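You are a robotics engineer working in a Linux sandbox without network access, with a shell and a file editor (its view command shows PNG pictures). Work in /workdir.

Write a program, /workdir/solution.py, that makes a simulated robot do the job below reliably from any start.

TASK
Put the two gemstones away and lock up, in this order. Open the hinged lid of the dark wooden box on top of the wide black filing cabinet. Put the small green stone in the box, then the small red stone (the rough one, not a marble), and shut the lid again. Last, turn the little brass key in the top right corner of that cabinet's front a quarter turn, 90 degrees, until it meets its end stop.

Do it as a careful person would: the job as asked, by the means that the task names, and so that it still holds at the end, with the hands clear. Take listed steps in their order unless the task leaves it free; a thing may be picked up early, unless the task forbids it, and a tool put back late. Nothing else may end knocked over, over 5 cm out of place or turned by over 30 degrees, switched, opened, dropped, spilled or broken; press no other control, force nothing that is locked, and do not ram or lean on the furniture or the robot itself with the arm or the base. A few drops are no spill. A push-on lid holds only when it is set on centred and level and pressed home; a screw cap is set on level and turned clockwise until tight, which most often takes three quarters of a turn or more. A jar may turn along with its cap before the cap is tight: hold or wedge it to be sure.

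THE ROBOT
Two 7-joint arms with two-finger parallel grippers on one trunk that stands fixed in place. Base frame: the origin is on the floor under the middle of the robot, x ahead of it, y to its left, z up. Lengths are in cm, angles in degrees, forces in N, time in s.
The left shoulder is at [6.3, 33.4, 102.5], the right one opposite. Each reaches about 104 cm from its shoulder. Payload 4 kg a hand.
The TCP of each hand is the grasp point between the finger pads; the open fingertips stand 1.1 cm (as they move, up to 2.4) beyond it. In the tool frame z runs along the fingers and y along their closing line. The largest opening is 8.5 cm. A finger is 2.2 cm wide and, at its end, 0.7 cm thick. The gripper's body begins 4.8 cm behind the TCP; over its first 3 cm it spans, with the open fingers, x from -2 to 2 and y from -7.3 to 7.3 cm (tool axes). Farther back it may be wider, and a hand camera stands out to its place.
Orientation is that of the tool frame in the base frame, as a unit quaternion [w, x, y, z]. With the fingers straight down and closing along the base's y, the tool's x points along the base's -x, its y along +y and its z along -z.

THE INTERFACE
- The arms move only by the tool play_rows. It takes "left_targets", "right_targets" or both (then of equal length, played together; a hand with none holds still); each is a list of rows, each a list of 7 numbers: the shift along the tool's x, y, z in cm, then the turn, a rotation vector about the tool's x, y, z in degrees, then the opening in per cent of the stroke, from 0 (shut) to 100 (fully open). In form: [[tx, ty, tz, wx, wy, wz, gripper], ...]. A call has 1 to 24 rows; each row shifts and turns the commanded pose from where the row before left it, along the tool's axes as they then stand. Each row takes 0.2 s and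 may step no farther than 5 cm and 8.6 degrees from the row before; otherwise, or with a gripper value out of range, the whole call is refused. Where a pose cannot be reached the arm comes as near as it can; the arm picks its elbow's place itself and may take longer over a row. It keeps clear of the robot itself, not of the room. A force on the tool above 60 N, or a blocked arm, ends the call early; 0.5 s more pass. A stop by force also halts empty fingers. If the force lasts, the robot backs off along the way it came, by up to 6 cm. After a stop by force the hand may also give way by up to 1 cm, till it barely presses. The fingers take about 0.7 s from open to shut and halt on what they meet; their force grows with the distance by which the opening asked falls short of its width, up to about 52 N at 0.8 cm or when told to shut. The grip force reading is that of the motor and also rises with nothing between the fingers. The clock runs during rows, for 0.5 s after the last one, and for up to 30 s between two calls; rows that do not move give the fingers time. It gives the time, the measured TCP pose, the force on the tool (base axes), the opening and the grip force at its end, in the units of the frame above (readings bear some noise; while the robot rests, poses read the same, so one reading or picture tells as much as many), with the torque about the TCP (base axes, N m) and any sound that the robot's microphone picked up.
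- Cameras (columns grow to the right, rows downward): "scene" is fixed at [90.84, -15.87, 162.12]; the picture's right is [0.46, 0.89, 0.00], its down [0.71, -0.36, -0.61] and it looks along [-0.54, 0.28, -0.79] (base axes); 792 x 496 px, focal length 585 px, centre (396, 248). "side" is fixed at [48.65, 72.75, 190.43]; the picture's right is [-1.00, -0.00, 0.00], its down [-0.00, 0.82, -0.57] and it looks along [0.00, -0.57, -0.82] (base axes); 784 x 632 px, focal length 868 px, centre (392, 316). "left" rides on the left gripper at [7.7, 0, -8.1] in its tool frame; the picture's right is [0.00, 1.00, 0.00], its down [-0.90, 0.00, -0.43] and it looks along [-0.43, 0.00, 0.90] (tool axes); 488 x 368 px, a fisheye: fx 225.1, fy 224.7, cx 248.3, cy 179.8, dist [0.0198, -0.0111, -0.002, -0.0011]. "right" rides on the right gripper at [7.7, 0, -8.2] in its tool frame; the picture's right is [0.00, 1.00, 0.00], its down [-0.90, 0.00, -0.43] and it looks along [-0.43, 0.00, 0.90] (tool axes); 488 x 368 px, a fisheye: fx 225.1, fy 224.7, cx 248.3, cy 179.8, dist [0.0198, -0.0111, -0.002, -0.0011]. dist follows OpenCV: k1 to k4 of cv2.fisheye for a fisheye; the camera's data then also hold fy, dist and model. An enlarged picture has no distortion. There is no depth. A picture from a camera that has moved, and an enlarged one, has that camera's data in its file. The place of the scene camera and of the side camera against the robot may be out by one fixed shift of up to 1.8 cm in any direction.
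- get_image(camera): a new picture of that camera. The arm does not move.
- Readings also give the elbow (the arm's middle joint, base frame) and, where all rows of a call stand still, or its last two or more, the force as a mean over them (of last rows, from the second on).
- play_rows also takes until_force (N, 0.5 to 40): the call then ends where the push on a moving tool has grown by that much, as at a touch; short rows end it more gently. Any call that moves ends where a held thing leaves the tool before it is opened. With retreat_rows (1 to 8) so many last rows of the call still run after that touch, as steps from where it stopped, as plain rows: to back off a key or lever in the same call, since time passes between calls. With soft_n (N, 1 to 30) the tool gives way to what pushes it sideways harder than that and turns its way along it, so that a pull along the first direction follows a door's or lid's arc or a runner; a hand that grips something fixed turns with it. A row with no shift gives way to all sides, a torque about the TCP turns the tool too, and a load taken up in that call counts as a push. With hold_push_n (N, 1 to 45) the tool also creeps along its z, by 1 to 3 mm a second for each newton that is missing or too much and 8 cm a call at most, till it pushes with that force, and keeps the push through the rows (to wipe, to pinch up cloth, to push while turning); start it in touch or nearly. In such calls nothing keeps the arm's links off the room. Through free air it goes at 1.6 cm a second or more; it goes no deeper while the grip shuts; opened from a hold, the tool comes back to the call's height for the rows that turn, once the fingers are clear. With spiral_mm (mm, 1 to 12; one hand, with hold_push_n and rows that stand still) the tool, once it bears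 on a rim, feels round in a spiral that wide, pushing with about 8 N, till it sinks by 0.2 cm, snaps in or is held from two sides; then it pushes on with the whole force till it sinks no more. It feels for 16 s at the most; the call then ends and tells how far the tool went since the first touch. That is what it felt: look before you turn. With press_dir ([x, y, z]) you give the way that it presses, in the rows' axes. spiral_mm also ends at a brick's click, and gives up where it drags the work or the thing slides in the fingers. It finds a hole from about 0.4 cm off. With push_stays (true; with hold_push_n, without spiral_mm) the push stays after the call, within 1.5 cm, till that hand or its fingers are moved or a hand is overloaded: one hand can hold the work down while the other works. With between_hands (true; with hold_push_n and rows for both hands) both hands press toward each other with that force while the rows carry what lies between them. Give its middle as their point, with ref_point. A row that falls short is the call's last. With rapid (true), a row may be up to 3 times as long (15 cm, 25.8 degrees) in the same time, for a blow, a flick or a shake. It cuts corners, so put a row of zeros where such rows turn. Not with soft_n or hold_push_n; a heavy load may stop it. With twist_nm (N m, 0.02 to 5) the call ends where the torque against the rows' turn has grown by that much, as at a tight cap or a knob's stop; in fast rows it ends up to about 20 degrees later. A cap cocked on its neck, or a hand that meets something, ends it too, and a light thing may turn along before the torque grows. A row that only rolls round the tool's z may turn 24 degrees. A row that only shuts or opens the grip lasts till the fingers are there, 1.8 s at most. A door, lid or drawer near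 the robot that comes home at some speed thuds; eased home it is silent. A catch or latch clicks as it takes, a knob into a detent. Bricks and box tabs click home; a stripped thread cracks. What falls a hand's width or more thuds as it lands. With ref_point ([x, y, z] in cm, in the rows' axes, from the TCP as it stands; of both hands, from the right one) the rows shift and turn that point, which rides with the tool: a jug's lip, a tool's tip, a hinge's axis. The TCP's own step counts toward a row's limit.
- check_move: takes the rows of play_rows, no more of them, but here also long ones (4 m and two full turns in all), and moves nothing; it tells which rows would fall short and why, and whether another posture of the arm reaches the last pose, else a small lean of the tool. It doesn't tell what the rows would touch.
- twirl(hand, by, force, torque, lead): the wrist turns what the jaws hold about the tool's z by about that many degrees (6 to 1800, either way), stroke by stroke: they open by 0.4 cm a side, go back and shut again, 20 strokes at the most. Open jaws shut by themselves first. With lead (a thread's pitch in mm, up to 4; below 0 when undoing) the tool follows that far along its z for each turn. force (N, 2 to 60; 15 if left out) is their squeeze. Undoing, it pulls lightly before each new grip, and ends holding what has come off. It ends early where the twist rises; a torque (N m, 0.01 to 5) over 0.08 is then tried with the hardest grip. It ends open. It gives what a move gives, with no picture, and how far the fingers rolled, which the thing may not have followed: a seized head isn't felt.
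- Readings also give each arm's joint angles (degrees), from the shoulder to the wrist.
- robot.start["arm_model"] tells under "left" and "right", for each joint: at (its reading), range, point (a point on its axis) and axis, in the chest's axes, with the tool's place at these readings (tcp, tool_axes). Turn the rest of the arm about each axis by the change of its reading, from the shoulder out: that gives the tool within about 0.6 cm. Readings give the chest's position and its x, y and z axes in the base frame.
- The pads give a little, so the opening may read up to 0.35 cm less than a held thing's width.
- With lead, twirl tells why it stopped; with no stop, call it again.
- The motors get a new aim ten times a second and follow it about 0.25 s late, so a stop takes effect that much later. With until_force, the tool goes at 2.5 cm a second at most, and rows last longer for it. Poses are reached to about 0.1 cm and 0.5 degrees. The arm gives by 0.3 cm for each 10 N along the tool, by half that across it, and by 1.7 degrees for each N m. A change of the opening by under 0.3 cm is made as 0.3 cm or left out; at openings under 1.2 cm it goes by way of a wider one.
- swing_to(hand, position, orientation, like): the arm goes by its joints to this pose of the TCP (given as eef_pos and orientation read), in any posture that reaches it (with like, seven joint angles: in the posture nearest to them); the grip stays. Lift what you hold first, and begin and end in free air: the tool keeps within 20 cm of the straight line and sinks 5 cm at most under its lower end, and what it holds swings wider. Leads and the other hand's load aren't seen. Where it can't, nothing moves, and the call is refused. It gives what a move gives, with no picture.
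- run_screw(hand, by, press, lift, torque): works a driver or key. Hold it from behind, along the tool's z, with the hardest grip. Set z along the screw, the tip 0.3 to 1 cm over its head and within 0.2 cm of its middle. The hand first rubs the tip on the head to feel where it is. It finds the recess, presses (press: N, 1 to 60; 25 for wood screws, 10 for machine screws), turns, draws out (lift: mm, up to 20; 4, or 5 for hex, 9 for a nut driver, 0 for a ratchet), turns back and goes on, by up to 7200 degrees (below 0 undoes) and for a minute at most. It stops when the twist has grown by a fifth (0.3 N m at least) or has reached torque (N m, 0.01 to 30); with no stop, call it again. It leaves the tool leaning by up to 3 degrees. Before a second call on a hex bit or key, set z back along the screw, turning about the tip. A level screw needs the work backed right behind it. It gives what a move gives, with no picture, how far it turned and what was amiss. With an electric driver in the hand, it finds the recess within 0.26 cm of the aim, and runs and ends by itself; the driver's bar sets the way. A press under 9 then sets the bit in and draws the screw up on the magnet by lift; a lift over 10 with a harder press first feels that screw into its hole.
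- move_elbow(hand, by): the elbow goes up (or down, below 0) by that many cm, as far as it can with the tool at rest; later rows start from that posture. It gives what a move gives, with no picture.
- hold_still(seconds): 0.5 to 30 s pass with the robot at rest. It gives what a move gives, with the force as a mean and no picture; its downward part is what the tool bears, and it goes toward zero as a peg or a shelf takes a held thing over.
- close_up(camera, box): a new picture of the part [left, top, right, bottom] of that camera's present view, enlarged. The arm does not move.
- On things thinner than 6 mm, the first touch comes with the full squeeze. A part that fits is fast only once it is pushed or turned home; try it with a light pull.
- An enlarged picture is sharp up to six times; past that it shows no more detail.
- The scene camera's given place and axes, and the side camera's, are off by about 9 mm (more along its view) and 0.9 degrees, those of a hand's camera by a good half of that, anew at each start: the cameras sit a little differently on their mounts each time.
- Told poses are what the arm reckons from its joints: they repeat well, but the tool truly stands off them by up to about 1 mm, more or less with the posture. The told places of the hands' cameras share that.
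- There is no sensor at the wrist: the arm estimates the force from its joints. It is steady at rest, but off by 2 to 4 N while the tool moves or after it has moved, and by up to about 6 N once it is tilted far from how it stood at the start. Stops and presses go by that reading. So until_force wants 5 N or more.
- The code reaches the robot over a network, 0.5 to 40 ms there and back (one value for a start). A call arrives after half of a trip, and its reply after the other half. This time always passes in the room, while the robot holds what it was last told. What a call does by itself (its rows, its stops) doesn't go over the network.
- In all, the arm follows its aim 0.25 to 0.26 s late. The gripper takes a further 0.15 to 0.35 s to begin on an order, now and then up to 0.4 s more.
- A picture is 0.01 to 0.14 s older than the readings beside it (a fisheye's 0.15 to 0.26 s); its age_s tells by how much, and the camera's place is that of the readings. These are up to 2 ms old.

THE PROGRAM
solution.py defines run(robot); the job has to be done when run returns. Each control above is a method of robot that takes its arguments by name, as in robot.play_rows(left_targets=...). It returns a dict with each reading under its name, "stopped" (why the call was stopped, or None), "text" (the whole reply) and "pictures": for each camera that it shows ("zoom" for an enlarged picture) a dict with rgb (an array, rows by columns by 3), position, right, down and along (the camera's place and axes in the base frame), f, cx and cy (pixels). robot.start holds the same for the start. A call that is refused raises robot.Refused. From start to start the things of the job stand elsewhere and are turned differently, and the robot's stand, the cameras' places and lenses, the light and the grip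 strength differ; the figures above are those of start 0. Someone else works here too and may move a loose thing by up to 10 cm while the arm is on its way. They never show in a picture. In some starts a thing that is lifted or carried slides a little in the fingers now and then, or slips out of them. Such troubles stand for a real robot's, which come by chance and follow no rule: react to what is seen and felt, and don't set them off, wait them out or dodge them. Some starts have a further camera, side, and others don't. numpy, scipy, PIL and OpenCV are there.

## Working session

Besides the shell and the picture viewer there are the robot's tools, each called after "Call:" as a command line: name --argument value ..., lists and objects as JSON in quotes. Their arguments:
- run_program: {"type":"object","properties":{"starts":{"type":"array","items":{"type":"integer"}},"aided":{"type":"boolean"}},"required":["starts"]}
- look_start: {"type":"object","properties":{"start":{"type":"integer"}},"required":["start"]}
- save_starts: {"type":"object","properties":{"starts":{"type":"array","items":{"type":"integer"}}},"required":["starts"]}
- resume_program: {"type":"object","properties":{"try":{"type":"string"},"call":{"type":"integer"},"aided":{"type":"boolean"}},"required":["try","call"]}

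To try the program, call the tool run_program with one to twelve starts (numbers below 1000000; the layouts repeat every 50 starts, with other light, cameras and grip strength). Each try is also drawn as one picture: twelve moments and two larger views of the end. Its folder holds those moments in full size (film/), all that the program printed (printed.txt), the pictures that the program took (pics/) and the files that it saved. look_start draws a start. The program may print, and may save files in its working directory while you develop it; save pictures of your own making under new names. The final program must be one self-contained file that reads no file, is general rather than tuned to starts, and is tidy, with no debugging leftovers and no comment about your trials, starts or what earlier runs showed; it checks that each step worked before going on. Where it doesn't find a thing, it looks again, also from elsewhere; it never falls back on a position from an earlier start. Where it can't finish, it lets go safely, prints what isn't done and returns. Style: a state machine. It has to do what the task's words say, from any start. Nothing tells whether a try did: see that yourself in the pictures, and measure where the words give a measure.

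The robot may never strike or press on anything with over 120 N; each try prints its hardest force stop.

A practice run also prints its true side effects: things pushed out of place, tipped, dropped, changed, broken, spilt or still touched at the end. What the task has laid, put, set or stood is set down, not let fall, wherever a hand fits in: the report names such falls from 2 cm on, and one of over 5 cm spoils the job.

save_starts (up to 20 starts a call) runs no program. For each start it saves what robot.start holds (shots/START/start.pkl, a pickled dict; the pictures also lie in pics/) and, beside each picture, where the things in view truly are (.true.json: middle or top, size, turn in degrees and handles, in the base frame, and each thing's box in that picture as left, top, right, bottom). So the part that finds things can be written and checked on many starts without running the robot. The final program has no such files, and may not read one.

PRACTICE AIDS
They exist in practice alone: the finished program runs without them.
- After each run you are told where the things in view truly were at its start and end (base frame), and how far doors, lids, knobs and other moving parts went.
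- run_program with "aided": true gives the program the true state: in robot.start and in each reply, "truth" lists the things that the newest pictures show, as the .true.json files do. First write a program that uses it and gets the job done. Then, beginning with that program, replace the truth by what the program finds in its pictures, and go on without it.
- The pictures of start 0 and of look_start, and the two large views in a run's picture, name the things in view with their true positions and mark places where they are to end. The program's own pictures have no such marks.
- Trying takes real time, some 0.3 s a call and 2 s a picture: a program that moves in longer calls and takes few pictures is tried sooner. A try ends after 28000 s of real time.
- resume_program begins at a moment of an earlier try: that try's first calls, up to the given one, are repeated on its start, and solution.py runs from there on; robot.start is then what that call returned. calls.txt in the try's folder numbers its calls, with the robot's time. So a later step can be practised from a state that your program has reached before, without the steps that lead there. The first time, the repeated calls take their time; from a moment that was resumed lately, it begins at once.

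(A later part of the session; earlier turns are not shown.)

```bash
cd /workdir; grep -n "^def \|^class \|^[A-Z_]* = " src/40_finding.py; echo; diff src/40_finding.py /tmp/src_ctx8/40_finding.py
```

```text
7:def standing(values, height=CABINET_HEIGHT):
13:def ramp(values, low, high):
17:def disc(diameter):
21:def opened(image, shape):
25:def peaks(scores, count, apart):
32:def carry(frames, edges):
37:def in_sight(view, edges, blocks=()):
41:def over_top(cabinet, height, step, rim=0.0):
47:def find_cabinet(views):
71:def box_from(values):
75:def box_values(box):
79:def box_evidence(views, values):
98:def shown_edges(view, box):
109:def edge_pixels(view, parts, values, slip=(0, 0, 0)):
115:def shows_tab(view, box):
119:def tab_contrast(view, box, values):
128:def colour_score(views, box):
141:def fit_box(views, box, play):
164:def fit_rough_box(views, guess):
174:def nearby_boxes(views, box, play=1.5):
200:def best_fit(fits):
204:def track_box(views, box, earlier=(), angles=()):
219:def likely_boxes(views, scene, angle):
236:def find_box(views, scene, angles):
244:def find_goblet(views, scene):
264:def find_dish(views, scene):
274:def colour_share(stone, tones, seen):
279:def paleness(stone, tones, seen, step):
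286:def mottled_share(tones, seen, step):
296:def best_spot(points, scores):
302:def spot_stone(views, points, blocks, free, step, share):
309:def spot_rock(views, stone, points, blocks, free, step):
324:def find_stone(views, scene, stone):
335:def find_stowed(views, box, stone):
345:def stone_outline(view, scene, stone):
362:def measure_stone(view, scene, stone):
375:def brassiness(view):
379:def fit_key(views, key, play):
404:def track_key(views, key):
408:def find_key(views, cabinet):

101,102c101
<     parts = [pieces(block.edges(view.eye, outline_only=count == 1), count)
<              for block, count in zip(box.blocks(), (4, 7, 1))]
---
>     parts = [pieces(block.edges(view.eye, outline_only=count == 1), count) for block, count in zip(box.blocks(), (4, 7, 1))]
185,186c184
<                 contrasts = edge_steps(view.tones, edge_pixels(view, edges, values), width)
<                 total = total + 2 * np.tanh(contrasts / 0.15).mean(-1)
---
>                 total = total + 2 * np.tanh(edge_steps(view.tones, edge_pixels(view, edges, values), width) / 0.15).mean(-1)
191,192c189
<     astray = np.linalg.norm(moved - box_values(box), axis=1) / play
<     scores = rate(moved, (False, True, True)) - 0.15 * len(views) * astray
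---
>     scores = rate(moved, (False, True, True)) - 0.15 * len(views) * np.linalg.norm(moved - box_values(box), axis=1) / play
195c192
<         swung = values + np.stack(grid([0], [0], np.arange(-6, 7), np.arange(-9, 10) if box.angle else [0]), -1)
---
>         swung = values + np.stack(grid([0], [0], np.arange(-6, 6.1, 1), np.arange(-9, 9.1, 1) if box.angle else [0]), -1)
274,275c271
< def colour_share(stone, tones, seen):
<     """How surely each point of a raster has the stone's colour."""
---
> def colour_share(stone, tones, seen, step):
286c282
< def mottled_share(tones, seen, step):
---
> def mottled_share(stone, tones, seen, step):
302,304c298,300
< def spot_stone(views, points, blocks, free, step, share):
<     """The place in a raster that most looks like a stone by share(tones, seen), if it clearly does in some view."""
<     shares = [share(view.at(view.tones, points), free & view.sees(points, blocks)) for view in views]
---
> def spot_stone(views, stone, points, blocks, free, step, share):
>     """The place in a raster that most looks like the stone, if it clearly does in some view."""
>     shares = [share(stone, view.at(view.tones, points), free & view.sees(points, blocks), step) for view in views]
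329c325
<     found = spot_stone(views, points, blocks, free, 0.25, functools.partial(colour_share, stone))
---
>     found = spot_stone(views, stone, points, blocks, free, 0.25, colour_share)
339c335
<     found = spot_stone(views, points, blocks, True, 0.1, functools.partial(colour_share, stone))
---
>     found = spot_stone(views, stone, points, blocks, True, 0.1, colour_share)
341c337
<         return spot_stone(views, points, blocks, True, 0.1, functools.partial(mottled_share, step=0.1))
---
>         return spot_stone(views, stone, points, blocks, True, 0.1, mottled_share)
351c347
<     coloured = blur(colour_share(stone, tones, seen).astype(np.float32), 2.0) > 0.35
---
>     coloured = blur(colour_share(stone, tones, seen, step).astype(np.float32), 2.0) > 0.35
374,378d369
< KLO,KHI,KS,KTH=0.04,0.2,0.1,0.12
< def brassiness(view):
<     return ramp(view.tones[..., YELLOW], KLO, KHI)
< 
< 
380,385c371
<     """Fits the outline of the key's bow to the brass in the pictures; also gives the share of it that is brass."""
<     ring = np.array([[1, 1, 1], [1, -1, 1], [-1, -1, 1], [-1, 1, 1], [1, 1, 1.0]])
<     ring = np.concatenate([np.linspace(a, b, 8, endpoint=False) for a, b in zip(ring, ring[1:])] + [ring[:1]])
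<     faces = np.array([np.roll(side * ring, axis, 1) for axis in range(3) for side in (1, -1)]) * [BOW_HALF[0],KTH,BOW_HALF[2]]
<     sums = [np.cumsum((2 * brassiness(view) - 1) * view.open, 1) for view in views]
< 
---
>     """Refines the key by the edges of its bow; also gives the share of them that agree."""
387c373
<         return Key(shift(values[..., :3]) @ key.frame, key.angle + values[..., 3])
---
>         return Key(standing([*values[:2], heading_of(key.frame)], values[2]), values[3])
389,398c375,376
<     def rate(values):
<         points, gain = carry(key_from(values).bow().frame, faces), 0
<         for k,(view, summed) in enumerate(zip(views, sums)):
<             scale=view.scale(place_of(key.frame))
<             pixels = view.project(points) + scale*values[:,None,None,4+2*k:6+2*k]
<             pixels = pixels.clip(0, np.array(summed.shape[::-1]) - 1)
<             middles, steps = (pixels[..., 1:, :] + pixels[..., :-1, :]) / 2, np.diff(pixels[..., 1])
<             sides = np.sign((middles[..., 0] * steps).sum(-1, keepdims=True))
<             gain = gain + (sides * steps * sample(summed, middles - [0.5, 0])).sum((-1, -2)) / 2 / scale ** 2
<         return 0.02*((values[:,4:]/KS)**2).sum(1)-gain
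---
>     def pixels(view, edges, values):
>         return view.project(carry(key_from(values).bow().frame, edges))
400,401c378,388
<     values, costs = refine(rate, np.zeros(4+2*len(views)), play * np.array([1, 1, 1, 40]+[KS]*2*len(views)), rounds=20, count=200)
<     return key_from(values[0]), -costs[0]/len(views)
---
>     def outlines(values):
>         bow, found = key_from(values).bow(), []
>         for view, image in zip(views, images):
>             edges = pieces([ends for ends in bow.edges(view.eye) if np.ptp(ends[:, 1]) < 0.01], 3)
>             found.append((image, functools.partial(pixels, view, edges[in_sight(view, carry(bow.frame, edges))])))
>         return found
> 
>     images = [view.tones * np.float32([0.6, 0.5, 1.5]) for view in views]
>     reaches = np.geomspace(max(3, play * max(view.scale(place_of(key.frame)) for view in views)), 1.5, 4)
>     values, agreeing = fit_edges(outlines, [*place_of(key.frame), key.angle], [0.4, 0.4, 0.4, 10], reaches)
>     return key_from(values), agreeing
405c392,394
<     return fit_key(views, key, 0.3)[0]
---
>     """The key, from several guesses at its angle."""
>     fits = [fit_key(views, replace(key, angle=key.angle + turn), play) for turn in (-8, 0, 8) for play in (0.12, 0.3)]
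>     return best_fit(fits)[0]
419,420c408,409
<     key, agreeing = best_fit(fit_key(views, Key(frame, angle), 0.4) for angle in (0., 45., 90.))
<     return key if agreeing > 0.25 else None
---
>     key, agreeing = best_fit(fit_key(views, Key(frame, angle), 0.5) for angle in range(0, 91, 18))
>     return track_key(views, key) if agreeing > 0.25 else None
```

```bash
cd /workdir; cat src/60_job.py
```

```text
# ---------------------------------------------------------------- the job

class Job:
    """The state machine. Each state is a method that returns the next one, or None at the end."""
    TRIES, STEPS = 5, 70

    def __init__(self, robot):
        self.robot, self.troubles = robot, (Trouble, ValueError, robot.Refused)
        self.right, self.left = self.arms = Arm(robot, "right"), Arm(robot, "left")
        self.right.chain.trunk += self.left.at_rest()
        self.left.chain.trunk += self.right.at_rest()
        self.arm = self.right                       # the arm at work; the other one waits
        self.scene = Scene(stones=[Stone("green", 3.5, 2.8, 2.9, (-0.15, -0.35), on_rock=True),
                                   Stone("red", 4.0, 3.1, 4.2, (0.27, 0.4))])
        self.box_views = []                         # the last look at the whole box
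        self.box_home = None                        # where it stood before it was touched
        self.box_goals = []                         # where it is to be slid, once for each try
        self.way_out = []                           # poses that lead the hand back into the open
        self.key = self.key_stop = None             # the key as last seen, and its angle at the end stop
        self.lid_swings = self.box_slides = self.stone_shifts = 0
        self.box_lost = self.key_turned = False
        self.failures = Counter()

    def run(self):
        state = self.prepare
        for _ in range(self.STEPS):
            try:
                state = state()
            except self.troubles as trouble:
                print(f"{state.__name__}: {trouble}")
                state = self.after_trouble(state)
            if state is None:
                break
        self.finish()

    def after_trouble(self, state):
        """Counts a failure of a state; the more often it has failed, the more its plans are varied."""
        step = state.__name__, len(self.loose_stones())
        self.failures[step] += 1
        self.box_lost = state in (self.prepare, self.survey, self.inspect)
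        for arm in self.arms:
            arm.doubt = 0.8 * (self.failures[step] - 1)
        return self.recover if self.failures[step] < self.TRIES else None

    def loose_stones(self):
        return [stone for stone in self.scene.stones if not stone.stowed]

    # -- moves and looks that the states share

    def best_plan(self, planner, good):
        """The arm for a task, with its plan: the one at work if it is good enough, else the better one."""
        offers = []
        for arm in [self.arm] if self.arm.load else self.arms:
            plan = planner(arm)
            if plan:
                offers.append((plan.cost + (arm is self.left), arm, plan))
                if plan.cost < good:
                    break
        return min(offers, key=lambda offer: offer[0])[1:] if offers else (None, None)

    def go(self, arm, plan):
        """Brings an arm to the beginning of its plan."""
        if not plan:
            raise Trouble("neither arm can get there")
        if arm is not self.arm:
            self.park()
            self.arm = arm
        arm.travel(plan.joints, self.scene)
        if not arm.load:
            arm.grip(plan.gap or STROKE)

    def park(self):
        self.arm.travel(self.arm.ready, self.scene)

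    def withdraw(self):
        if self.way_out:
            poses, self.way_out = self.way_out, []
            self.arm.move(poses)

    def view_of(self, points, distance, towards=Z, apart=()):
        """Takes a camera to where it sees the points well."""
        points, eyes = points.reshape(-1, 3), [view.eye for view in apart]

        def planner(arm):
            return plan_look(arm, self.scene, points, distance, towards, eyes)

        plan = planner(self.arm)
        self.go(*((self.arm, plan) if plan and plan.cost < 9 else self.best_plan(planner, 9)))

    def overview(self, earlier, height=5.0):
        """A new view of the cabinet's top, above all of what the earlier ones did not show."""
        points = over_top(self.scene.cabinet, height, 4.0).reshape(-1, 3)
        if self.scene.box:
            points = points[self.scene.box.body().distance(points) > 1]
        seen = sum((view.sees(points, self.scene.screens()) for view in earlier), np.zeros(len(points), int))
        self.view_of(np.repeat(points, np.where(seen > 0, 1, 4), axis=0), 50, apart=earlier)
        return self.arm.look()

    def refit_box(self, views, earlier=(), angles=()):
        """Measures the box anew from close by; it has to be about where it was."""
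        box = track_box(views, self.scene.box, earlier, angles)
        if box is None:
            raise Trouble("the box is not where it was")
        self.scene.box, self.scene.lid_unsure = box, False
        if not self.lid_swings and not self.box_slides:
            self.box_home = box.frame

    def box_at(self, place):
        off = np.linalg.inv(place) @ self.scene.box.frame
        return np.linalg.norm(place_of(off)) < 2.5 and abs(heading_of(off)) < 15

    def seek_box_goal(self):
        place = handier_place(self.arms, self.scene)
        self.box_goals = [] if place is None else [place] * 2

    def check_stone(self, stone):
        """Makes sure that a stone still lies where it was measured, if the camera can see that place."""
        view = self.arm.look_at(stone.middle, 6)
        if view.sees(plane(shift(stone.middle), *[(-1, 0, 1)] * 2, 0.3), self.scene.screens()).all():
            found = find_stone([view], self.scene, stone)
            if found is None or view.across(found, stone.spot) > 1.1:
                stone.middle = found
                raise Trouble(f"the {stone.name} stone is not where it was")

    def check_load(self):
        if self.arm.gap < 1.2:
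            raise Trouble("the stone is not in the fingers")

    def let_go(self):
        self.arm.grip(self.arm.gap + 0.9)
        self.arm.load = None
        self.withdraw()

    def take_tab(self, arm, hold, target):
        """Goes to the tab, measuring it twice on the way, and shuts the fingers on it; returns the lid's path."""
        views = [arm.look_at(place_of(self.scene.box.tab().frame), 12), arm.picture()]
        self.refit_box(views, self.box_views)
        self.way_out = [arm.pose]
        arm.reach(swing_path(hold, self.scene.box, target, 22)[1:2])
        self.refit_box([*views, arm.look_at(place_of(self.scene.box.tab().frame), 8)], self.box_views)
        path = swing_path(hold, self.scene.box, target, 22)
        arm.check(path[1::2])
        self.way_out.insert(0, path[1])
        arm.reach(path[1:3], step=0.5, until_force=12)
        arm.grip(hold.openings()[1])
        if isinstance(hold, Pinch) and arm.squeeze < 6:
            raise Trouble("the fingers missed the tab")
        return path

    def swing_lid(self, arm, plan):
        """Takes the lid by its tab to the plan's angle."""
        self.go(arm, plan)
        scene, (hold, target) = self.scene, plan.detail
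        path = self.take_tab(arm, hold, target)
        self.lid_swings += 1
        scene.lid_unsure = True
        stopped = arm.move(eased_swing(hold, scene.box, target))
        if stopped:
            x, _, z = apply(np.linalg.inv(scene.box.frame), place_of(arm.pose)) - HINGE
            scene.box = replace(scene.box, angle=np.degrees(np.arctan2(z, x)).clip(0, 100))
            self.way_out = [arm.pose @ along(Z, -4.5)]
            raise Trouble(f"the lid did not follow ({stopped})")
        scene.box = replace(scene.box, angle=float(target))
        self.way_out = [shift(place_of(path[-1]) - place_of(path[-2])) @ arm.pose]
        arm.grip(hold.openings()[0])
        self.withdraw()

    def lay_down(self):
        """Lays a held stone on a free spot of the top."""
        scene, arm, stone = self.scene, self.arm, self.arm.load
        if not stone:
            return
        plan = plan_lay(arm, scene, stone, arm.held, self.arms)
        self.go(arm, plan)
        self.way_out = list(plan.poses[-2::-1])
        arm.move([*plan.poses, along(Z, -0.6) @ plan.poses[-1]], step=0.5, until_force=7)
        self.check_load()
        stone.middle = apply(arm.pose, place_of(arm.held)) * [1, 1, 0] + (scene.top() + STONE_HEIGHT / 2) * Z
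        self.let_go()

    def look_at_key(self, views):
        """Measures the key from two sides, and in the views given; returns all the views."""
        scene = self.scene
        corner = plane(scene.cabinet, (-4.0, -1.0), (1, 4, 8), -2.5)
        for towards in (-0.5 * X - Y + 0.6 * Z, -X + 0.6 * Z):
            self.view_of(corner, 24, towards)
            views = [*views, self.arm.look_at(corner.mean((0, 1)), 7)]
        self.key = find_key(views, scene.cabinet)
        if self.key is None:
            raise Trouble("the key is not in sight")
        return views

    # -- states

    def prepare(self):
        """Both arms take up their waiting places and check their cameras; they look for the cabinet."""
        views = []
        for arm in self.arms:
            arm.travel(arm.ready, self.scene)
            if arm.sight is None:
                arm.calibrate()
            views += [arm.sight, View(self.robot.start["pictures"][arm.side], arm.mount,
                                      read_pose(self.robot.start, arm.side), cast=arm.sight.cast)]
        self.scene.cabinet = find_cabinet(views)
        if self.scene.cabinet is None:
            raise Trouble("the cabinet is not in sight")
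        return self.survey

    def survey(self):
        """Looks the whole top over, from new places till the box is found."""
        scene, views = self.scene, []
        for count in range(1, 6):
            views.append(self.overview(views))
            if count == 1:
                continue
            if scene.box is None:
                cabinet = find_cabinet(views + [arm.sight for arm in self.arms])
                scene.cabinet = scene.cabinet if cabinet is None else cabinet
            scene.clutter = {"goblet": find_goblet(views, scene), "dish": find_dish(views, scene)}
            box = find_box(views[-3:], scene, (0.0, 60.0, 90.0) if self.lid_swings else (0.0,))
            if box:
                scene.box = box
                for stone in self.loose_stones():
                    stone.middle = None if stone is self.arm.load else find_stone(views, scene, stone)
                return self.inspect
        raise Trouble("the box is not in sight")

    def inspect(self):
        """Looks at the box from above: how its lid stands, and what is in it."""
        scene, box = self.scene, self.scene.box
        floor = plane(box.frame, *[np.linspace(-5, 5, 4)] * 2, BOX_FLOOR + 1.5).reshape(-1, 3)
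        outline = np.concatenate([box.lid().grown(0.5).corners(), box.body().grown(0.5).corners()[::2]])
        self.view_of(np.concatenate([floor, outline]) if box.angle else outline, 34)
        self.box_views = [self.arm.look(), self.arm.picture_of(apply(box.frame, 7 * Z), 12)]
        self.refit_box(self.box_views, angles=(0.0, 45.0, 70.0, 95.0) if self.lid_swings else (0.0,))
        for stone in scene.stones:
            if scene.box.angle and stone.handled and stone is not self.arm.load:
                found = find_stowed(self.box_views, scene.box, stone)
                if found is not None:
                    stone.middle, stone.stowed = found, True
        return self.decide

    def decide(self):
        """Picks the next step by how things stand."""
        angle = self.scene.box.angle
        self.box_goals = [place for place in self.box_goals if not self.box_at(place)]
        if self.arm.load:
            return self.stow_stone
        if self.box_goals:
            return self.shut_lid if angle else self.slide_box
        if self.loose_stones() and not self.lid_swings and not self.box_slides:
            return self.judge_box
        if self.loose_stones():
            return self.open_lid if angle < 62 or (angle < 86 and self.lid_swings < 2) else self.locate_stone
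        if angle:
            return self.shut_lid
        if not self.box_at(self.box_home) and self.box_slides < 8:
            self.box_goals = [self.box_home]
            return self.slide_box
        return None if self.key_turned else self.turn_key

    def judge_box(self):
        """Has a box that stands awkwardly moved a little for the time of the job."""
        self.seek_box_goal()
        return self.slide_box if self.box_goals else self.open_lid

    def slide_box(self):
        """Slides the shut box to its goal, with the fingertips pressed on its lid."""
        place = self.box_goals.pop()
        arm, plan = self.best_plan(lambda arm: plan_slide(arm, self.scene, place), 5)
        self.box_slides += 1
        self.go(arm, plan)
        self.refit_box([arm.look()], self.box_views)
        self.way_out = [plan.poses[0]]
        arm.reach(plan.poses[1:2], step=1.0, until_force=12)
        arm.move([arm.pose] * 7 + [plan.poses[2]], step=0.65, turn=3.0, hold_push_n=12 + 2 * self.box_slides,
                 press_dir=(-Z @ arm.pose[:3, :3]).tolist())
        self.way_out = [along(Z, 7) @ arm.pose]
        self.scene.box = Box(shift(0.25 * (place_of(self.scene.box.frame) - place_of(place))) @ place)
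        arm.move([along(Z, 1.5) @ arm.pose])
        self.withdraw()
        return self.inspect

    def open_lid(self):
        """Opens the lid as wide as an arm can."""
        angle = self.scene.box.angle
        targets = [target for target in LID_OPENINGS if target[0] > angle + 6]
        arm, plan = self.best_plan(lambda arm: plan_lid(arm, self.scene, targets), 5)
        if not plan and angle >= 62:
            self.lid_swings += 1
            return self.decide
        self.swing_lid(arm, plan)
        return self.inspect

    def shut_lid(self):
        """Lowers the lid till it is shut; part of the way first, if no hold reaches all the way."""
        targets = [(0, 0)] + [(angle, 6) for angle in (60, 72) if angle < self.scene.box.angle - 12]
        self.swing_lid(*self.best_plan(lambda arm: plan_lid(arm, self.scene, targets), 5))
        return self.inspect

    def locate_stone(self):
        """Finds the next stone and measures it from above, with the cabinet behind it."""
        scene, stone, views = self.scene, self.loose_stones()[0], []
        while stone.middle is None:
            if len(views) == 5:
                raise Trouble(f"the {stone.name} stone is not in sight")
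            views.append(self.overview(views, height=1.0))
            for missing in [each for each in self.loose_stones() if each.middle is None]:
                missing.middle = find_stone(views, scene, missing)
        outward = unit(stone.middle - apply(scene.cabinet, [25, 25, 0]))
        towards = Z + 0.06 * scene.overhang(stone.middle, 4) * outward
        self.view_of(plane(shift(stone.middle), *[(-2.5, 0, 2.5)] * 2), 26, towards)
        view = self.arm.look_at(stone.middle, 7)
        stone.spot = find_stone([view], scene, stone)
        measured = None if stone.spot is None else measure_stone(view, scene, stone)
        if measured is None:
            stone.middle = None
            raise Trouble(f"the {stone.name} stone is not where it was")
        stone.middle, stone.heading = measured
        return self.pick_stone

    def pick_stone(self):
        """Picks the next stone up, with the arm that can best lay it in the box too."""
        scene, stone = self.scene, self.loose_stones()[0]

        def planner(arm):
            plan = plan_pick(arm, scene, stone)
            if not plan:
                return None
            stow = plan_stow(arm, scene, stone, np.linalg.inv(plan.poses[-1]) @ stone.frame(), stone.width)
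            return replace(plan, cost=plan.cost + (min(stow.cost, 12) if stow else 12))

        arm, plan = self.best_plan(planner, 6)
        if not plan:
            self.seek_box_goal()
        self.go(arm, plan)
        self.check_stone(stone)
        self.way_out = list(plan.poses[2::-1])
        arm.reach(plan.poses[:3])
        arm.reach(plan.poses[3:], step=0.5, until_force=10)
        self.check_stone(stone)
        arm.grip(stone.firm - 0.1)
        arm.held = np.linalg.inv(arm.pose) @ stone.frame()
        if arm.gap > stone.firm and self.stone_shifts < 3:
            return self.shift_stone
        arm.grip(0)
        self.check_load()
        arm.load, stone.middle, stone.handled = stone, None, True
        self.way_out = side_step(arm, scene, stone, 4.5, 0.0) or self.way_out
        self.withdraw()
        self.check_load()
        return self.stow_stone

    def shift_stone(self):
        """Slides a stone that sits askew in the fingers into the open, where it can be taken better."""
        arm, stone = self.arm, self.loose_stones()[0]
        self.stone_shifts += 1
        path = side_step(arm, self.scene, stone, 0.1, 13.0)
        if path:
            arm.move(path, step=1.0, until_force=12)
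            self.way_out = [along(Z, 9) @ arm.pose]
            stone.middle = apply(arm.pose, place_of(arm.held)) - 0.1 * Z
        self.let_go()
        return self.locate_stone

    def stow_stone(self):
        """Sets the held stone down on the floor of the box."""
        scene, arm, stone = self.scene, self.arm, self.arm.load
        plan = plan_stow(arm, scene, stone, arm.held, arm.gap)
        if not plan or plan.detail > 1.8:
            better = plan_stow(self.left if arm is self.right else self.right, scene, stone, arm.held, arm.gap)
            if better and (not plan or better.detail < plan.detail - 0.5) and better.detail < 1.8:
                return self.hand_over
        self.go(arm, plan)
        self.check_load()
        before = scene.box
        self.refit_box([arm.look(), arm.picture_of(apply(before.frame, BOX_HEIGHT * Z), 12)], self.box_views)
        poses = scene.box.frame @ np.linalg.inv(before.frame) @ plan.poses
        self.way_out = list(poses[-3::-1])
        arm.reach(poses[:3])
        self.check_load()
        arm.move([*poses[3:], along(Z, -0.4 * (plan.detail < 0.3)) @ poses[-1]], step=0.5, until_force=7)
        self.check_load()
        stone.fell = False
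        self.let_go()
        return self.inspect

    def hand_over(self):
        """Lays the stone down where both arms reach it."""
        self.lay_down()
        return self.locate_stone

    def turn_key(self):
        """Turns the key by its bow, slowly at the end, till the fingers give at its stop."""
        views = self.look_at_key([])
        arm, plan = self.best_plan(lambda arm: plan_key(arm, self.scene, self.key), 9)
        self.go(arm, plan)
        self.key = key = track_key(views + [arm.look_at(place_of(self.key.frame), 5)], self.key)
        if self.key_stop is None:
            self.key_stop = key.angle + KEY_TURN
        slope, roll, lead = plan.detail
        begin = min(key.angle + 2 + lead, self.key_stop - 10)
        poses = functools.partial(key_poses, key.frame, slope, roll)
        self.way_out = list(stand_off(poses(begin), [6]))
        arm.reach(stand_off(poses(begin), [3]))
        arm.reach([poses(begin)], step=0.5, until_force=12)
        arm.grip(0)
        angles = [*np.linspace(begin, self.key_stop - 6, 18)[1:], *self.key_stop + np.linspace(-4, 6, 7)]
        arm.move(poses(np.array(angles)), twist_nm=1.5)
        self.way_out = [arm.pose @ along(Z, -6)]
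        arm.grip(plan.gap)
        self.withdraw()
        return self.check_key

    def check_key(self):
        """Looks whether the key stands at its stop."""
        self.look_at_key([self.arm.look_at(place_of(self.key.frame), 5)])
        if self.key.angle < self.key_stop - 7:
            raise Trouble(f"the key stands {self.key_stop - self.key.angle:.0f} degrees short of its stop")
        self.key_turned = True
        return self.decide

    def recover(self):
        """Frees the hand after trouble, and has things looked at again."""
        arm = self.arm
        arm.settle()
        if arm.load and arm.gap < 1.2:
            arm.load.fell, arm.load = place_of(arm.pose)[2] - self.scene.top() > 4, None
        if not arm.load and self.way_out:
            arm.grip(max(arm.gap + 1.0, arm.asked))
        self.withdraw()
        if self.scene.cabinet is None:
            return self.prepare
        return self.survey if self.box_lost else self.inspect

    def finish(self):
        """Leaves the hands empty and clear, and tells what is not done."""
        for step in (self.recover, self.lay_down, self.park):
            try:
                step()
            except self.troubles as trouble:
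                print(f"finish: {trouble}")
        undone = [f"the {stone.name} stone is not in the box" for stone in self.loose_stones()]
        undone += ["the lid is not shut"] * bool(self.scene.box and self.scene.box.angle)
        undone += ["the box is not back in its place"] * (self.box_home is not None and not self.box_at(self.box_home))
        undone += ["the key is not turned"] * (not self.key_turned)
        undone += [f"the {stone.name} stone was not set down but slipped into the box"
                   for stone in self.scene.stones if stone.stowed and stone.fell]
        print("Not done: " + "; ".join(undone) if undone else "Done.")


def run(robot):
    Job(robot).run()
```

```bash
cd /workdir; sed -n '/^def stone_outline/,$p' src/40_finding.py; echo ------; sed -n '/^def fit_key/,/^# -----/p' runs/021_start57/solution.py; echo -----; sed -n '/^def fit_key/,$p' /tmp/40_slipkey.py
```

```text
def stone_outline(view, scene, stone):
    """The outline of the colour and the pale rock round a stone's spot, if it is of about the stone's size."""
    step = 0.06
    points = plane(shift(stone.spot), *[np.arange(-6, 6, step)] * 2, -0.2)
    tones, seen = view.at(view.tones, points), view.sees(points, [scene.box.body(), scene.box.lid()])
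    seen &= clearance(points[..., None, :], -0.5, scene.clutter.get("dish", [])) > 0
    coloured = blur(colour_share(stone, tones, seen).astype(np.float32), 2.0) > 0.35
    near, pale = np.linalg.norm(points - stone.spot, axis=-1) < 0.68 * stone.length, paleness(stone, tones, seen, step)
    mask = opened(near & (coloured | (pale > max(0.1, 0.4 * np.percentile(pale[near], 90)))), disc(0.4 / step))
    outlines = cv2.findContours(mask.astype(np.uint8), cv2.RETR_EXTERNAL, cv2.CHAIN_APPROX_NONE)[0]
    outline = max(outlines, key=cv2.contourArea, default=None)
    if outline is None or not 0.25 < cv2.contourArea(outline) * step ** 2 / (stone.length * stone.width) < 1.4:
        return None
    columns, rows = cv2.convexHull(outline)[:, 0].T
    return points[rows, columns] + 0.2 * Z


def measure_stone(view, scene, stone):
    """A stone's middle and the heading of its long side from close by, or None."""
    outline = stone_outline(view, scene, stone)
    if outline is None:
        return None
    headings = np.arange(0, 180, 2.0)
    frames = spin(Z, headings)
    local = outline @ frames[:, :3, :3]
    best = np.ptp(local[..., 1], axis=1).argmin()
    return apply(frames[best], (local[best].min(0) + local[best].max(0)) / 2), headings[best]


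KLO,KHI,KS,KTH=0.04,0.2,0.1,0.12
def brassiness(view):
    return ramp(view.tones[..., YELLOW], KLO, KHI)


def fit_key(views, key, play):
    """Fits the outline of the key's bow to the brass in the pictures; also gives the share of it that is brass."""
    ring = np.array([[1, 1, 1], [1, -1, 1], [-1, -1, 1], [-1, 1, 1], [1, 1, 1.0]])
    ring = np.concatenate([np.linspace(a, b, 8, endpoint=False) for a, b in zip(ring, ring[1:])] + [ring[:1]])
    faces = np.array([np.roll(side * ring, axis, 1) for axis in range(3) for side in (1, -1)]) * [BOW_HALF[0],KTH,BOW_HALF[2]]
    sums = [np.cumsum((2 * brassiness(view) - 1) * view.open, 1) for view in views]

    def key_from(values):
        return Key(shift(values[..., :3]) @ key.frame, key.angle + values[..., 3])

    def rate(values):
        points, gain = carry(key_from(values).bow().frame, faces), 0
        for k,(view, summed) in enumerate(zip(views, sums)):
            scale=view.scale(place_of(key.frame))
            pixels = view.project(points) + scale*values[:,None,None,4+2*k:6+2*k]
            pixels = pixels.clip(0, np.array(summed.shape[::-1]) - 1)
            middles, steps = (pixels[..., 1:, :] + pixels[..., :-1, :]) / 2, np.diff(pixels[..., 1])
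            sides = np.sign((middles[..., 0] * steps).sum(-1, keepdims=True))
            gain = gain + (sides * steps * sample(summed, middles - [0.5, 0])).sum((-1, -2)) / 2 / scale ** 2
        return 0.02*((values[:,4:]/KS)**2).sum(1)-gain

    values, costs = refine(rate, np.zeros(4+2*len(views)), play * np.array([1, 1, 1, 40]+[KS]*2*len(views)), rounds=20, count=200)
    return key_from(values[0]), -costs[0]/len(views)


def track_key(views, key):
    return fit_key(views, key, 0.3)[0]


def find_key(views, cabinet):
    """The brass that stands out of the top right corner of the cabinet's front."""
    x, y, z = grid([-BOW_OUT], np.arange(0.5, 12, 0.25), np.arange(-8, -0.5, 0.25))
    points = apply(cabinet, np.stack([x, y, z], -1))
    seen = np.array([view.sees(points) for view in views])
    brass = np.array([ramp(view.at(view.soft_tones[..., YELLOW], points), 0.06, 0.3) for view in views])
    scores = (brass * seen).sum(0) / np.maximum(seen.sum(0), 2)
    if scores.max() < 0.25:
        return None
    middle = points[scores > 0.8 * scores.max()].mean(0)
    frame = standing([*middle[:2], heading_of(cabinet)], middle[2])
    key, agreeing = best_fit(fit_key(views, Key(frame, angle), 0.4) for angle in (0., 45., 90.))
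    return key if agreeing > 0.25 else None
------
def fit_key(views, key, play):
    """Refines the key by the edges of its bow; also gives the share of them that agree."""
    def key_from(values):
        return Key(standing([*values[:2], heading_of(key.frame)], values[2]), values[3])

    def pixels(view, edges, values):
        return view.project(carry(key_from(values).bow().frame, edges))

    def outlines(values):
        bow, found = key_from(values).bow(), []
        for view, image in zip(views, images):
            edges = pieces([ends for ends in bow.edges(view.eye) if np.ptp(ends[:, 1]) < 0.01], 3)
            found.append((image, functools.partial(pixels, view, edges[in_sight(view, carry(bow.frame, edges))])))
        return found

    images = [view.tones * np.float32([0.6, 0.5, 1.5]) for view in views]
    reaches = np.geomspace(max(3, play * max(view.scale(place_of(key.frame)) for view in views)), 1.5, 4)
    values, agreeing = fit_edges(outlines, [*place_of(key.frame), key.angle], [0.4, 0.4, 0.4, 10], reaches)
    return key_from(values), agreeing


def track_key(views, key):
    """The key, from several guesses at its angle."""
    fits = [fit_key(views, replace(key, angle=key.angle + turn), play) for turn in (-8, 0, 8) for play in (0.12, 0.3)]
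    return best_fit(fits)[0]


def find_key(views, cabinet):
    """The brass that stands out of the top right corner of the cabinet's front."""
    x, y, z = grid([-BOW_OUT], np.arange(0.5, 12, 0.25), np.arange(-8, -0.5, 0.25))
    points = apply(cabinet, np.stack([x, y, z], -1))
    seen = np.array([view.sees(points) for view in views])
    brass = np.array([ramp(view.at(view.soft_tones[..., YELLOW], points), 0.06, 0.3) for view in views])
    scores = (brass * seen).sum(0) / np.maximum(seen.sum(0), 2)
    if scores.max() < 0.25:
        return None
    middle = points[scores > 0.8 * scores.max()].mean(0)
    frame = standing([*middle[:2], heading_of(cabinet)], middle[2])
    key, agreeing = best_fit(fit_key(views, Key(frame, angle), 0.5) for angle in range(0, 91, 18))
    return track_key(views, key) if agreeing > 0.25 else None

# ---------------------------------------------------------------- the arms
-----
def fit_key(views, key, play):
    """Refines the key by the edges of its bow; also gives the share of them that agree. Each camera may stand
    a little off its told place."""
    def key_from(values):
        return Key(standing([*values[:2], heading_of(key.frame)], values[2]), values[3])

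    def pixels(k, edges, values):
        slipped = views[k].pose @ shift([*values[4 + 2 * k:6 + 2 * k], 0])
        return views[k].project(carry(key_from(values).bow().frame, edges), slipped)

    def outlines(values):
        bow, found = key_from(values).bow(), []
        for k, view in enumerate(views):
            edges = pieces([ends for ends in bow.edges(view.eye) if np.ptp(ends[:, 1]) < 0.01], 3)
            found.append((images[k], functools.partial(pixels, k, edges[in_sight(view, carry(bow.frame, edges))])))
        return found

    images = [view.tones * np.float32([0.6, 0.5, 1.5]) for view in views]
    reaches = np.geomspace(max(3, play * max(view.scale(place_of(key.frame)) for view in views)), KR, 4)
    values, agreeing = fit_edges(outlines, np.pad([*place_of(key.frame), key.angle], (0, 2 * len(views))),
                                 [0.4, 0.4, 0.4, 10] + [KS] * 2 * len(views), reaches)
    return key_from(values), agreeing


def track_key(views, key):
    """The key, from several guesses at how far it stands out, and then at its angle."""
    key = best_fit(fit_key(views, replace(key, frame=key.frame @ along(X, depth)), 0.3)
                   for depth in np.linspace(-0.8, 0.8, 5))[0]
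    return best_fit(fit_key(views, replace(key, angle=key.angle + turn), play)
                    for turn in (-8, -4, 0, 4, 8) for play in (0.12, 0.3))[0]


def find_key(views, cabinet):
    """The brass that stands out of the top right corner of the cabinet's front."""
    x, y, z = grid([-BOW_OUT], np.arange(0.5, 12, 0.25), np.arange(-8, -0.5, 0.25))
    points = apply(cabinet, np.stack([x, y, z], -1))
    seen = np.array([view.sees(points) for view in views])
    brass = np.array([ramp(view.at(view.soft_tones[..., YELLOW], points), 0.06, 0.3) for view in views])
    scores = (brass * seen).sum(0) / np.maximum(seen.sum(0), 2)
    if scores.max() < 0.25:
        return None
    middle = points[scores > 0.8 * scores.max()].mean(0)
    frame = standing([*middle[:2], heading_of(cabinet)], middle[2])
    key, agreeing = best_fit(fit_key(views, Key(frame, angle), 0.5) for angle in range(0, 91, 18))
    return track_key(views, key) if agreeing > 0.25 else None
```

```bash
cd /workdir; cat src/50_arm.py; grep -n -i "key" src/10_geometry.py src/20_planning.py
```

```text
# ---------------------------------------------------------------- the arms

class Arm:
    """One arm with its gripper and its camera."""
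    SEEDS = np.array([[15, 30, swivel, 70, 0, bend, roll] for swivel, bend, roll in
                      [(0, 55, -120), (0, 55, 0), (0, 55, 120), (0, -45, -120), (0, -45, 0), (0, -45, 120),
                       (45, 55, -60), (-45, 55, 60)]], float)

    def __init__(self, robot, side):
        self.robot, self.side, self.chain = robot, side, Chain(robot.start, side)
        self.read(robot.start)
        self.asked, self.mount, self.sight = STROKE, np.eye(4), None
        self.load = self.held = None                # the stone in the fingers, and its frame in the tool's
        self.doubt, self.rng = 0.0, np.random.default_rng(4)
        rest = shift([34, np.sign(self.chain.shoulder[1]) * 33, 112]) @ hand_down(0.0, 37)
        self.ready = self.chain.inverse(rest[None], np.array([[20, -20, 0, 120, 0, 45, -30.0]]), 50, pull=0.5)[0][0]

    def at_rest(self):
        """The room that this arm takes up while it waits."""
        hand = apply(self.chain.forward(self.ready)[0], hand_balls(STROKE)[0])
        return [Cloud(self.chain.link_balls(self.ready)[0], 7.0), Cloud(hand, 4.0)]

    def balls(self):
        """The hand, with what it holds, as balls in the tool's frame."""
        centres, radii = hand_balls(round(max(self.gap, self.asked), 1))
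        if self.load:
            return np.vstack([centres, place_of(self.held)]), np.append(radii, self.load.length / 2)
        return centres, radii

    def seeds(self):
        return np.vstack([self.SEEDS, self.joints])

    def whim(self, count):
        """Noise on the costs of plans, so that a step that failed is tried in another way."""
        return self.doubt * self.rng.random(count)

    def read(self, reply):
        """Takes the readings from a reply; tells why its call was stopped, if it was."""
        self.pose, self.joints = read_pose(reply, self.side), np.array(reply[self.side + "_joint angles"])
        self.gap, self.squeeze = reply[self.side + "_finger_gap"], reply[self.side + "_gripper_force"]
        return reply.get("stopped")

    def rows(self, poses, step, turn):
        """Rows of at most this step and this turn that lead through the poses."""
        rows, pose = [], self.pose
        for goal in poses:
            twist, way = turn_between(pose, goal), place_of(goal) - place_of(pose)
            count = int(np.ceil(max(np.linalg.norm(way) / step, np.linalg.norm(twist) / turn, 0.1)))
            for _ in range(count):
                rows.append([*map(float, [*way / count @ pose[:3, :3], *twist / count]), 100 * self.asked / STROKE])
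                pose = shift(way / count) @ pose @ spin(twist / count, 1.0)
        return rows

    def move(self, poses, step=3.0, turn=6.0, **stops):
        """Takes the tool straight through the poses; tells why it was stopped, if it was."""
        rows = self.rows(poses, step, turn)
        for begin in range(0, len(rows), 24):
            stopped = self.read(self.robot.play_rows(**{self.side + "_targets": rows[begin:begin + 24]}, **stops))
            if stopped:
                return stopped
        return None

    def reach(self, poses, **options):
        """As move, where nothing should be in the way."""
        stopped = self.move(poses, **options)
        if stopped or np.linalg.norm(place_of(self.pose) - place_of(poses[-1])) > 0.8:
            raise Trouble(f"the {self.side} hand did not get there ({stopped})")

    def check(self, poses):
        rows = self.rows(poses, 400, 360)
        if "every row is in reach" not in self.robot.check_move(**{self.side + "_targets": rows})["text"]:
            raise Trouble(f"the {self.side} arm cannot follow the path")

    def grip(self, gap):
        gap = float(np.clip(gap, 0, STROKE))
        if abs(gap - self.asked) > 0.05:
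            self.asked = gap
            self.read(self.robot.play_rows(**{self.side + "_targets": [[0] * 6 + [100 * gap / STROKE]]}))

    def swing(self, joints, splits=2):
        """Goes by the joints to a posture nearby; where that is refused, in two halves or else in a straight line."""
        pose, begin = self.chain.forward(joints)[0], self.joints
        if np.abs(joints - begin).max() < 1.5:
            return
        try:
            reply = self.robot.swing_to(hand=self.side, position=place_of(pose).tolist(), like=joints.tolist(),
                                        orientation=np.roll(Rotation.from_matrix(pose[:3, :3]).as_quat(), 1).tolist())
        except self.robot.Refused:
            if splits:
                self.swing((begin + joints) / 2, splits - 1)
                self.swing(joints, splits - 1)
            else:
                self.reach([pose])
        else:
            if self.read(reply):
                raise Trouble(f"the {self.side} arm was stopped on its way ({reply['stopped']})")

    def travel(self, joints, scene):
        """Goes round everything in the scene to a posture."""
        for via in plan_transit(self, scene, joints):
            hops = int(np.ceil(np.max(np.abs(via - self.joints) / [40, 40, 40, 40, 60, 60, 190]) - 0.01))
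            for posture in np.linspace(self.joints, via, hops + 1)[1:]:
                self.swing(posture)

    def settle(self):
        self.read(self.robot.hold_still(seconds=0.5))

    def picture(self, box=None):
        """A view through the hand's camera; with box, that part of it enlarged."""
        if box is None:
            picture = self.robot.get_image(camera=self.side)["pictures"][self.side]
        else:
            picture = self.robot.close_up(camera=self.side, box=box)["pictures"]["zoom"]
        return View(picture, self.mount, self.pose, self.gap, self.sight and self.sight.cast, bool(self.load))

    def look(self):
        self.settle()
        return self.picture()

    def look_at(self, point, radius):
        self.settle()
        return self.picture_of(point, radius)

    def picture_of(self, point, radius):
        """An enlarged view of the room round a point."""
        point = apply(self.sight.tool @ np.linalg.inv(self.pose), point)
        size = np.array(self.sight.rgb.shape[1::-1])
        half = np.clip(radius * self.sight.scale(point), 35, 100)
        middle = np.clip(self.sight.project(point), half + 25, size - half - 25)
        return self.picture([int(edge) for edge in (*middle - half, *middle + half)])

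    def calibrate(self):
        """Finds how the camera truly sits on the hand, from where it sees the fingers. Where they do not
        stand out well, the hand rolls to see them against something else."""
        fits = []
        for roll in (0, 40, -40):
            self.swing(self.ready + roll * np.eye(7)[6])
            views = []
            for gap in (0, STROKE):
                self.grip(gap)
                self.settle()
                views.append(self.picture([134, 146, 362, 340]))
            fits.append(fit_mount(*views))
            if fits[-1][1] > 0.7:
                break
        self.swing(self.ready)
        mount, agreeing = best_fit(fits)
        if agreeing < 0.5:
            raise Trouble(f"the {self.side} camera does not see the fingers clearly")
        self.mount = mount
        self.sight = self.look()
src/10_geometry.py:1:"""Puts the two gemstones into the keepsake box, shuts its lid and turns the cabinet's key.
src/10_geometry.py:28:BOW_OUT, BOW_HALF, KEY_TURN = 2.45, np.array([1.11, 0.1, 1.08]), 90.0
src/10_geometry.py:278:class Key:
src/20_planning.py:14:    return min((plan for plan in plans if plan), key=lambda plan: plan.cost, default=None)
src/20_planning.py:357:def key_poses(key, slope, roll, angles):
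src/20_planning.py:358:    """Tool poses that hold the key's bow while it turns; key is the bow's middle, x into the lock."""
src/20_planning.py:362:    return (key @ spin(X, angles) @ along(X, -max(back, 0)) @ hand_down(0.0, 90 - slope) @ spin(Z, roll)
src/20_planning.py:366:def plan_key(arm, scene, key):
src/20_planning.py:367:    """A hold on the key's bow; where room is short, the hand leads the bow and the closing fingers turn it."""
src/20_planning.py:369:    turns = [key_poses(key.frame, slope, roll, np.linspace(min(key.angle + lead, 60), 100, 8))
src/20_planning.py:461:        _, lack, best = min(routes, key=lambda route: (route[1] > 1.2, route[0]))
```

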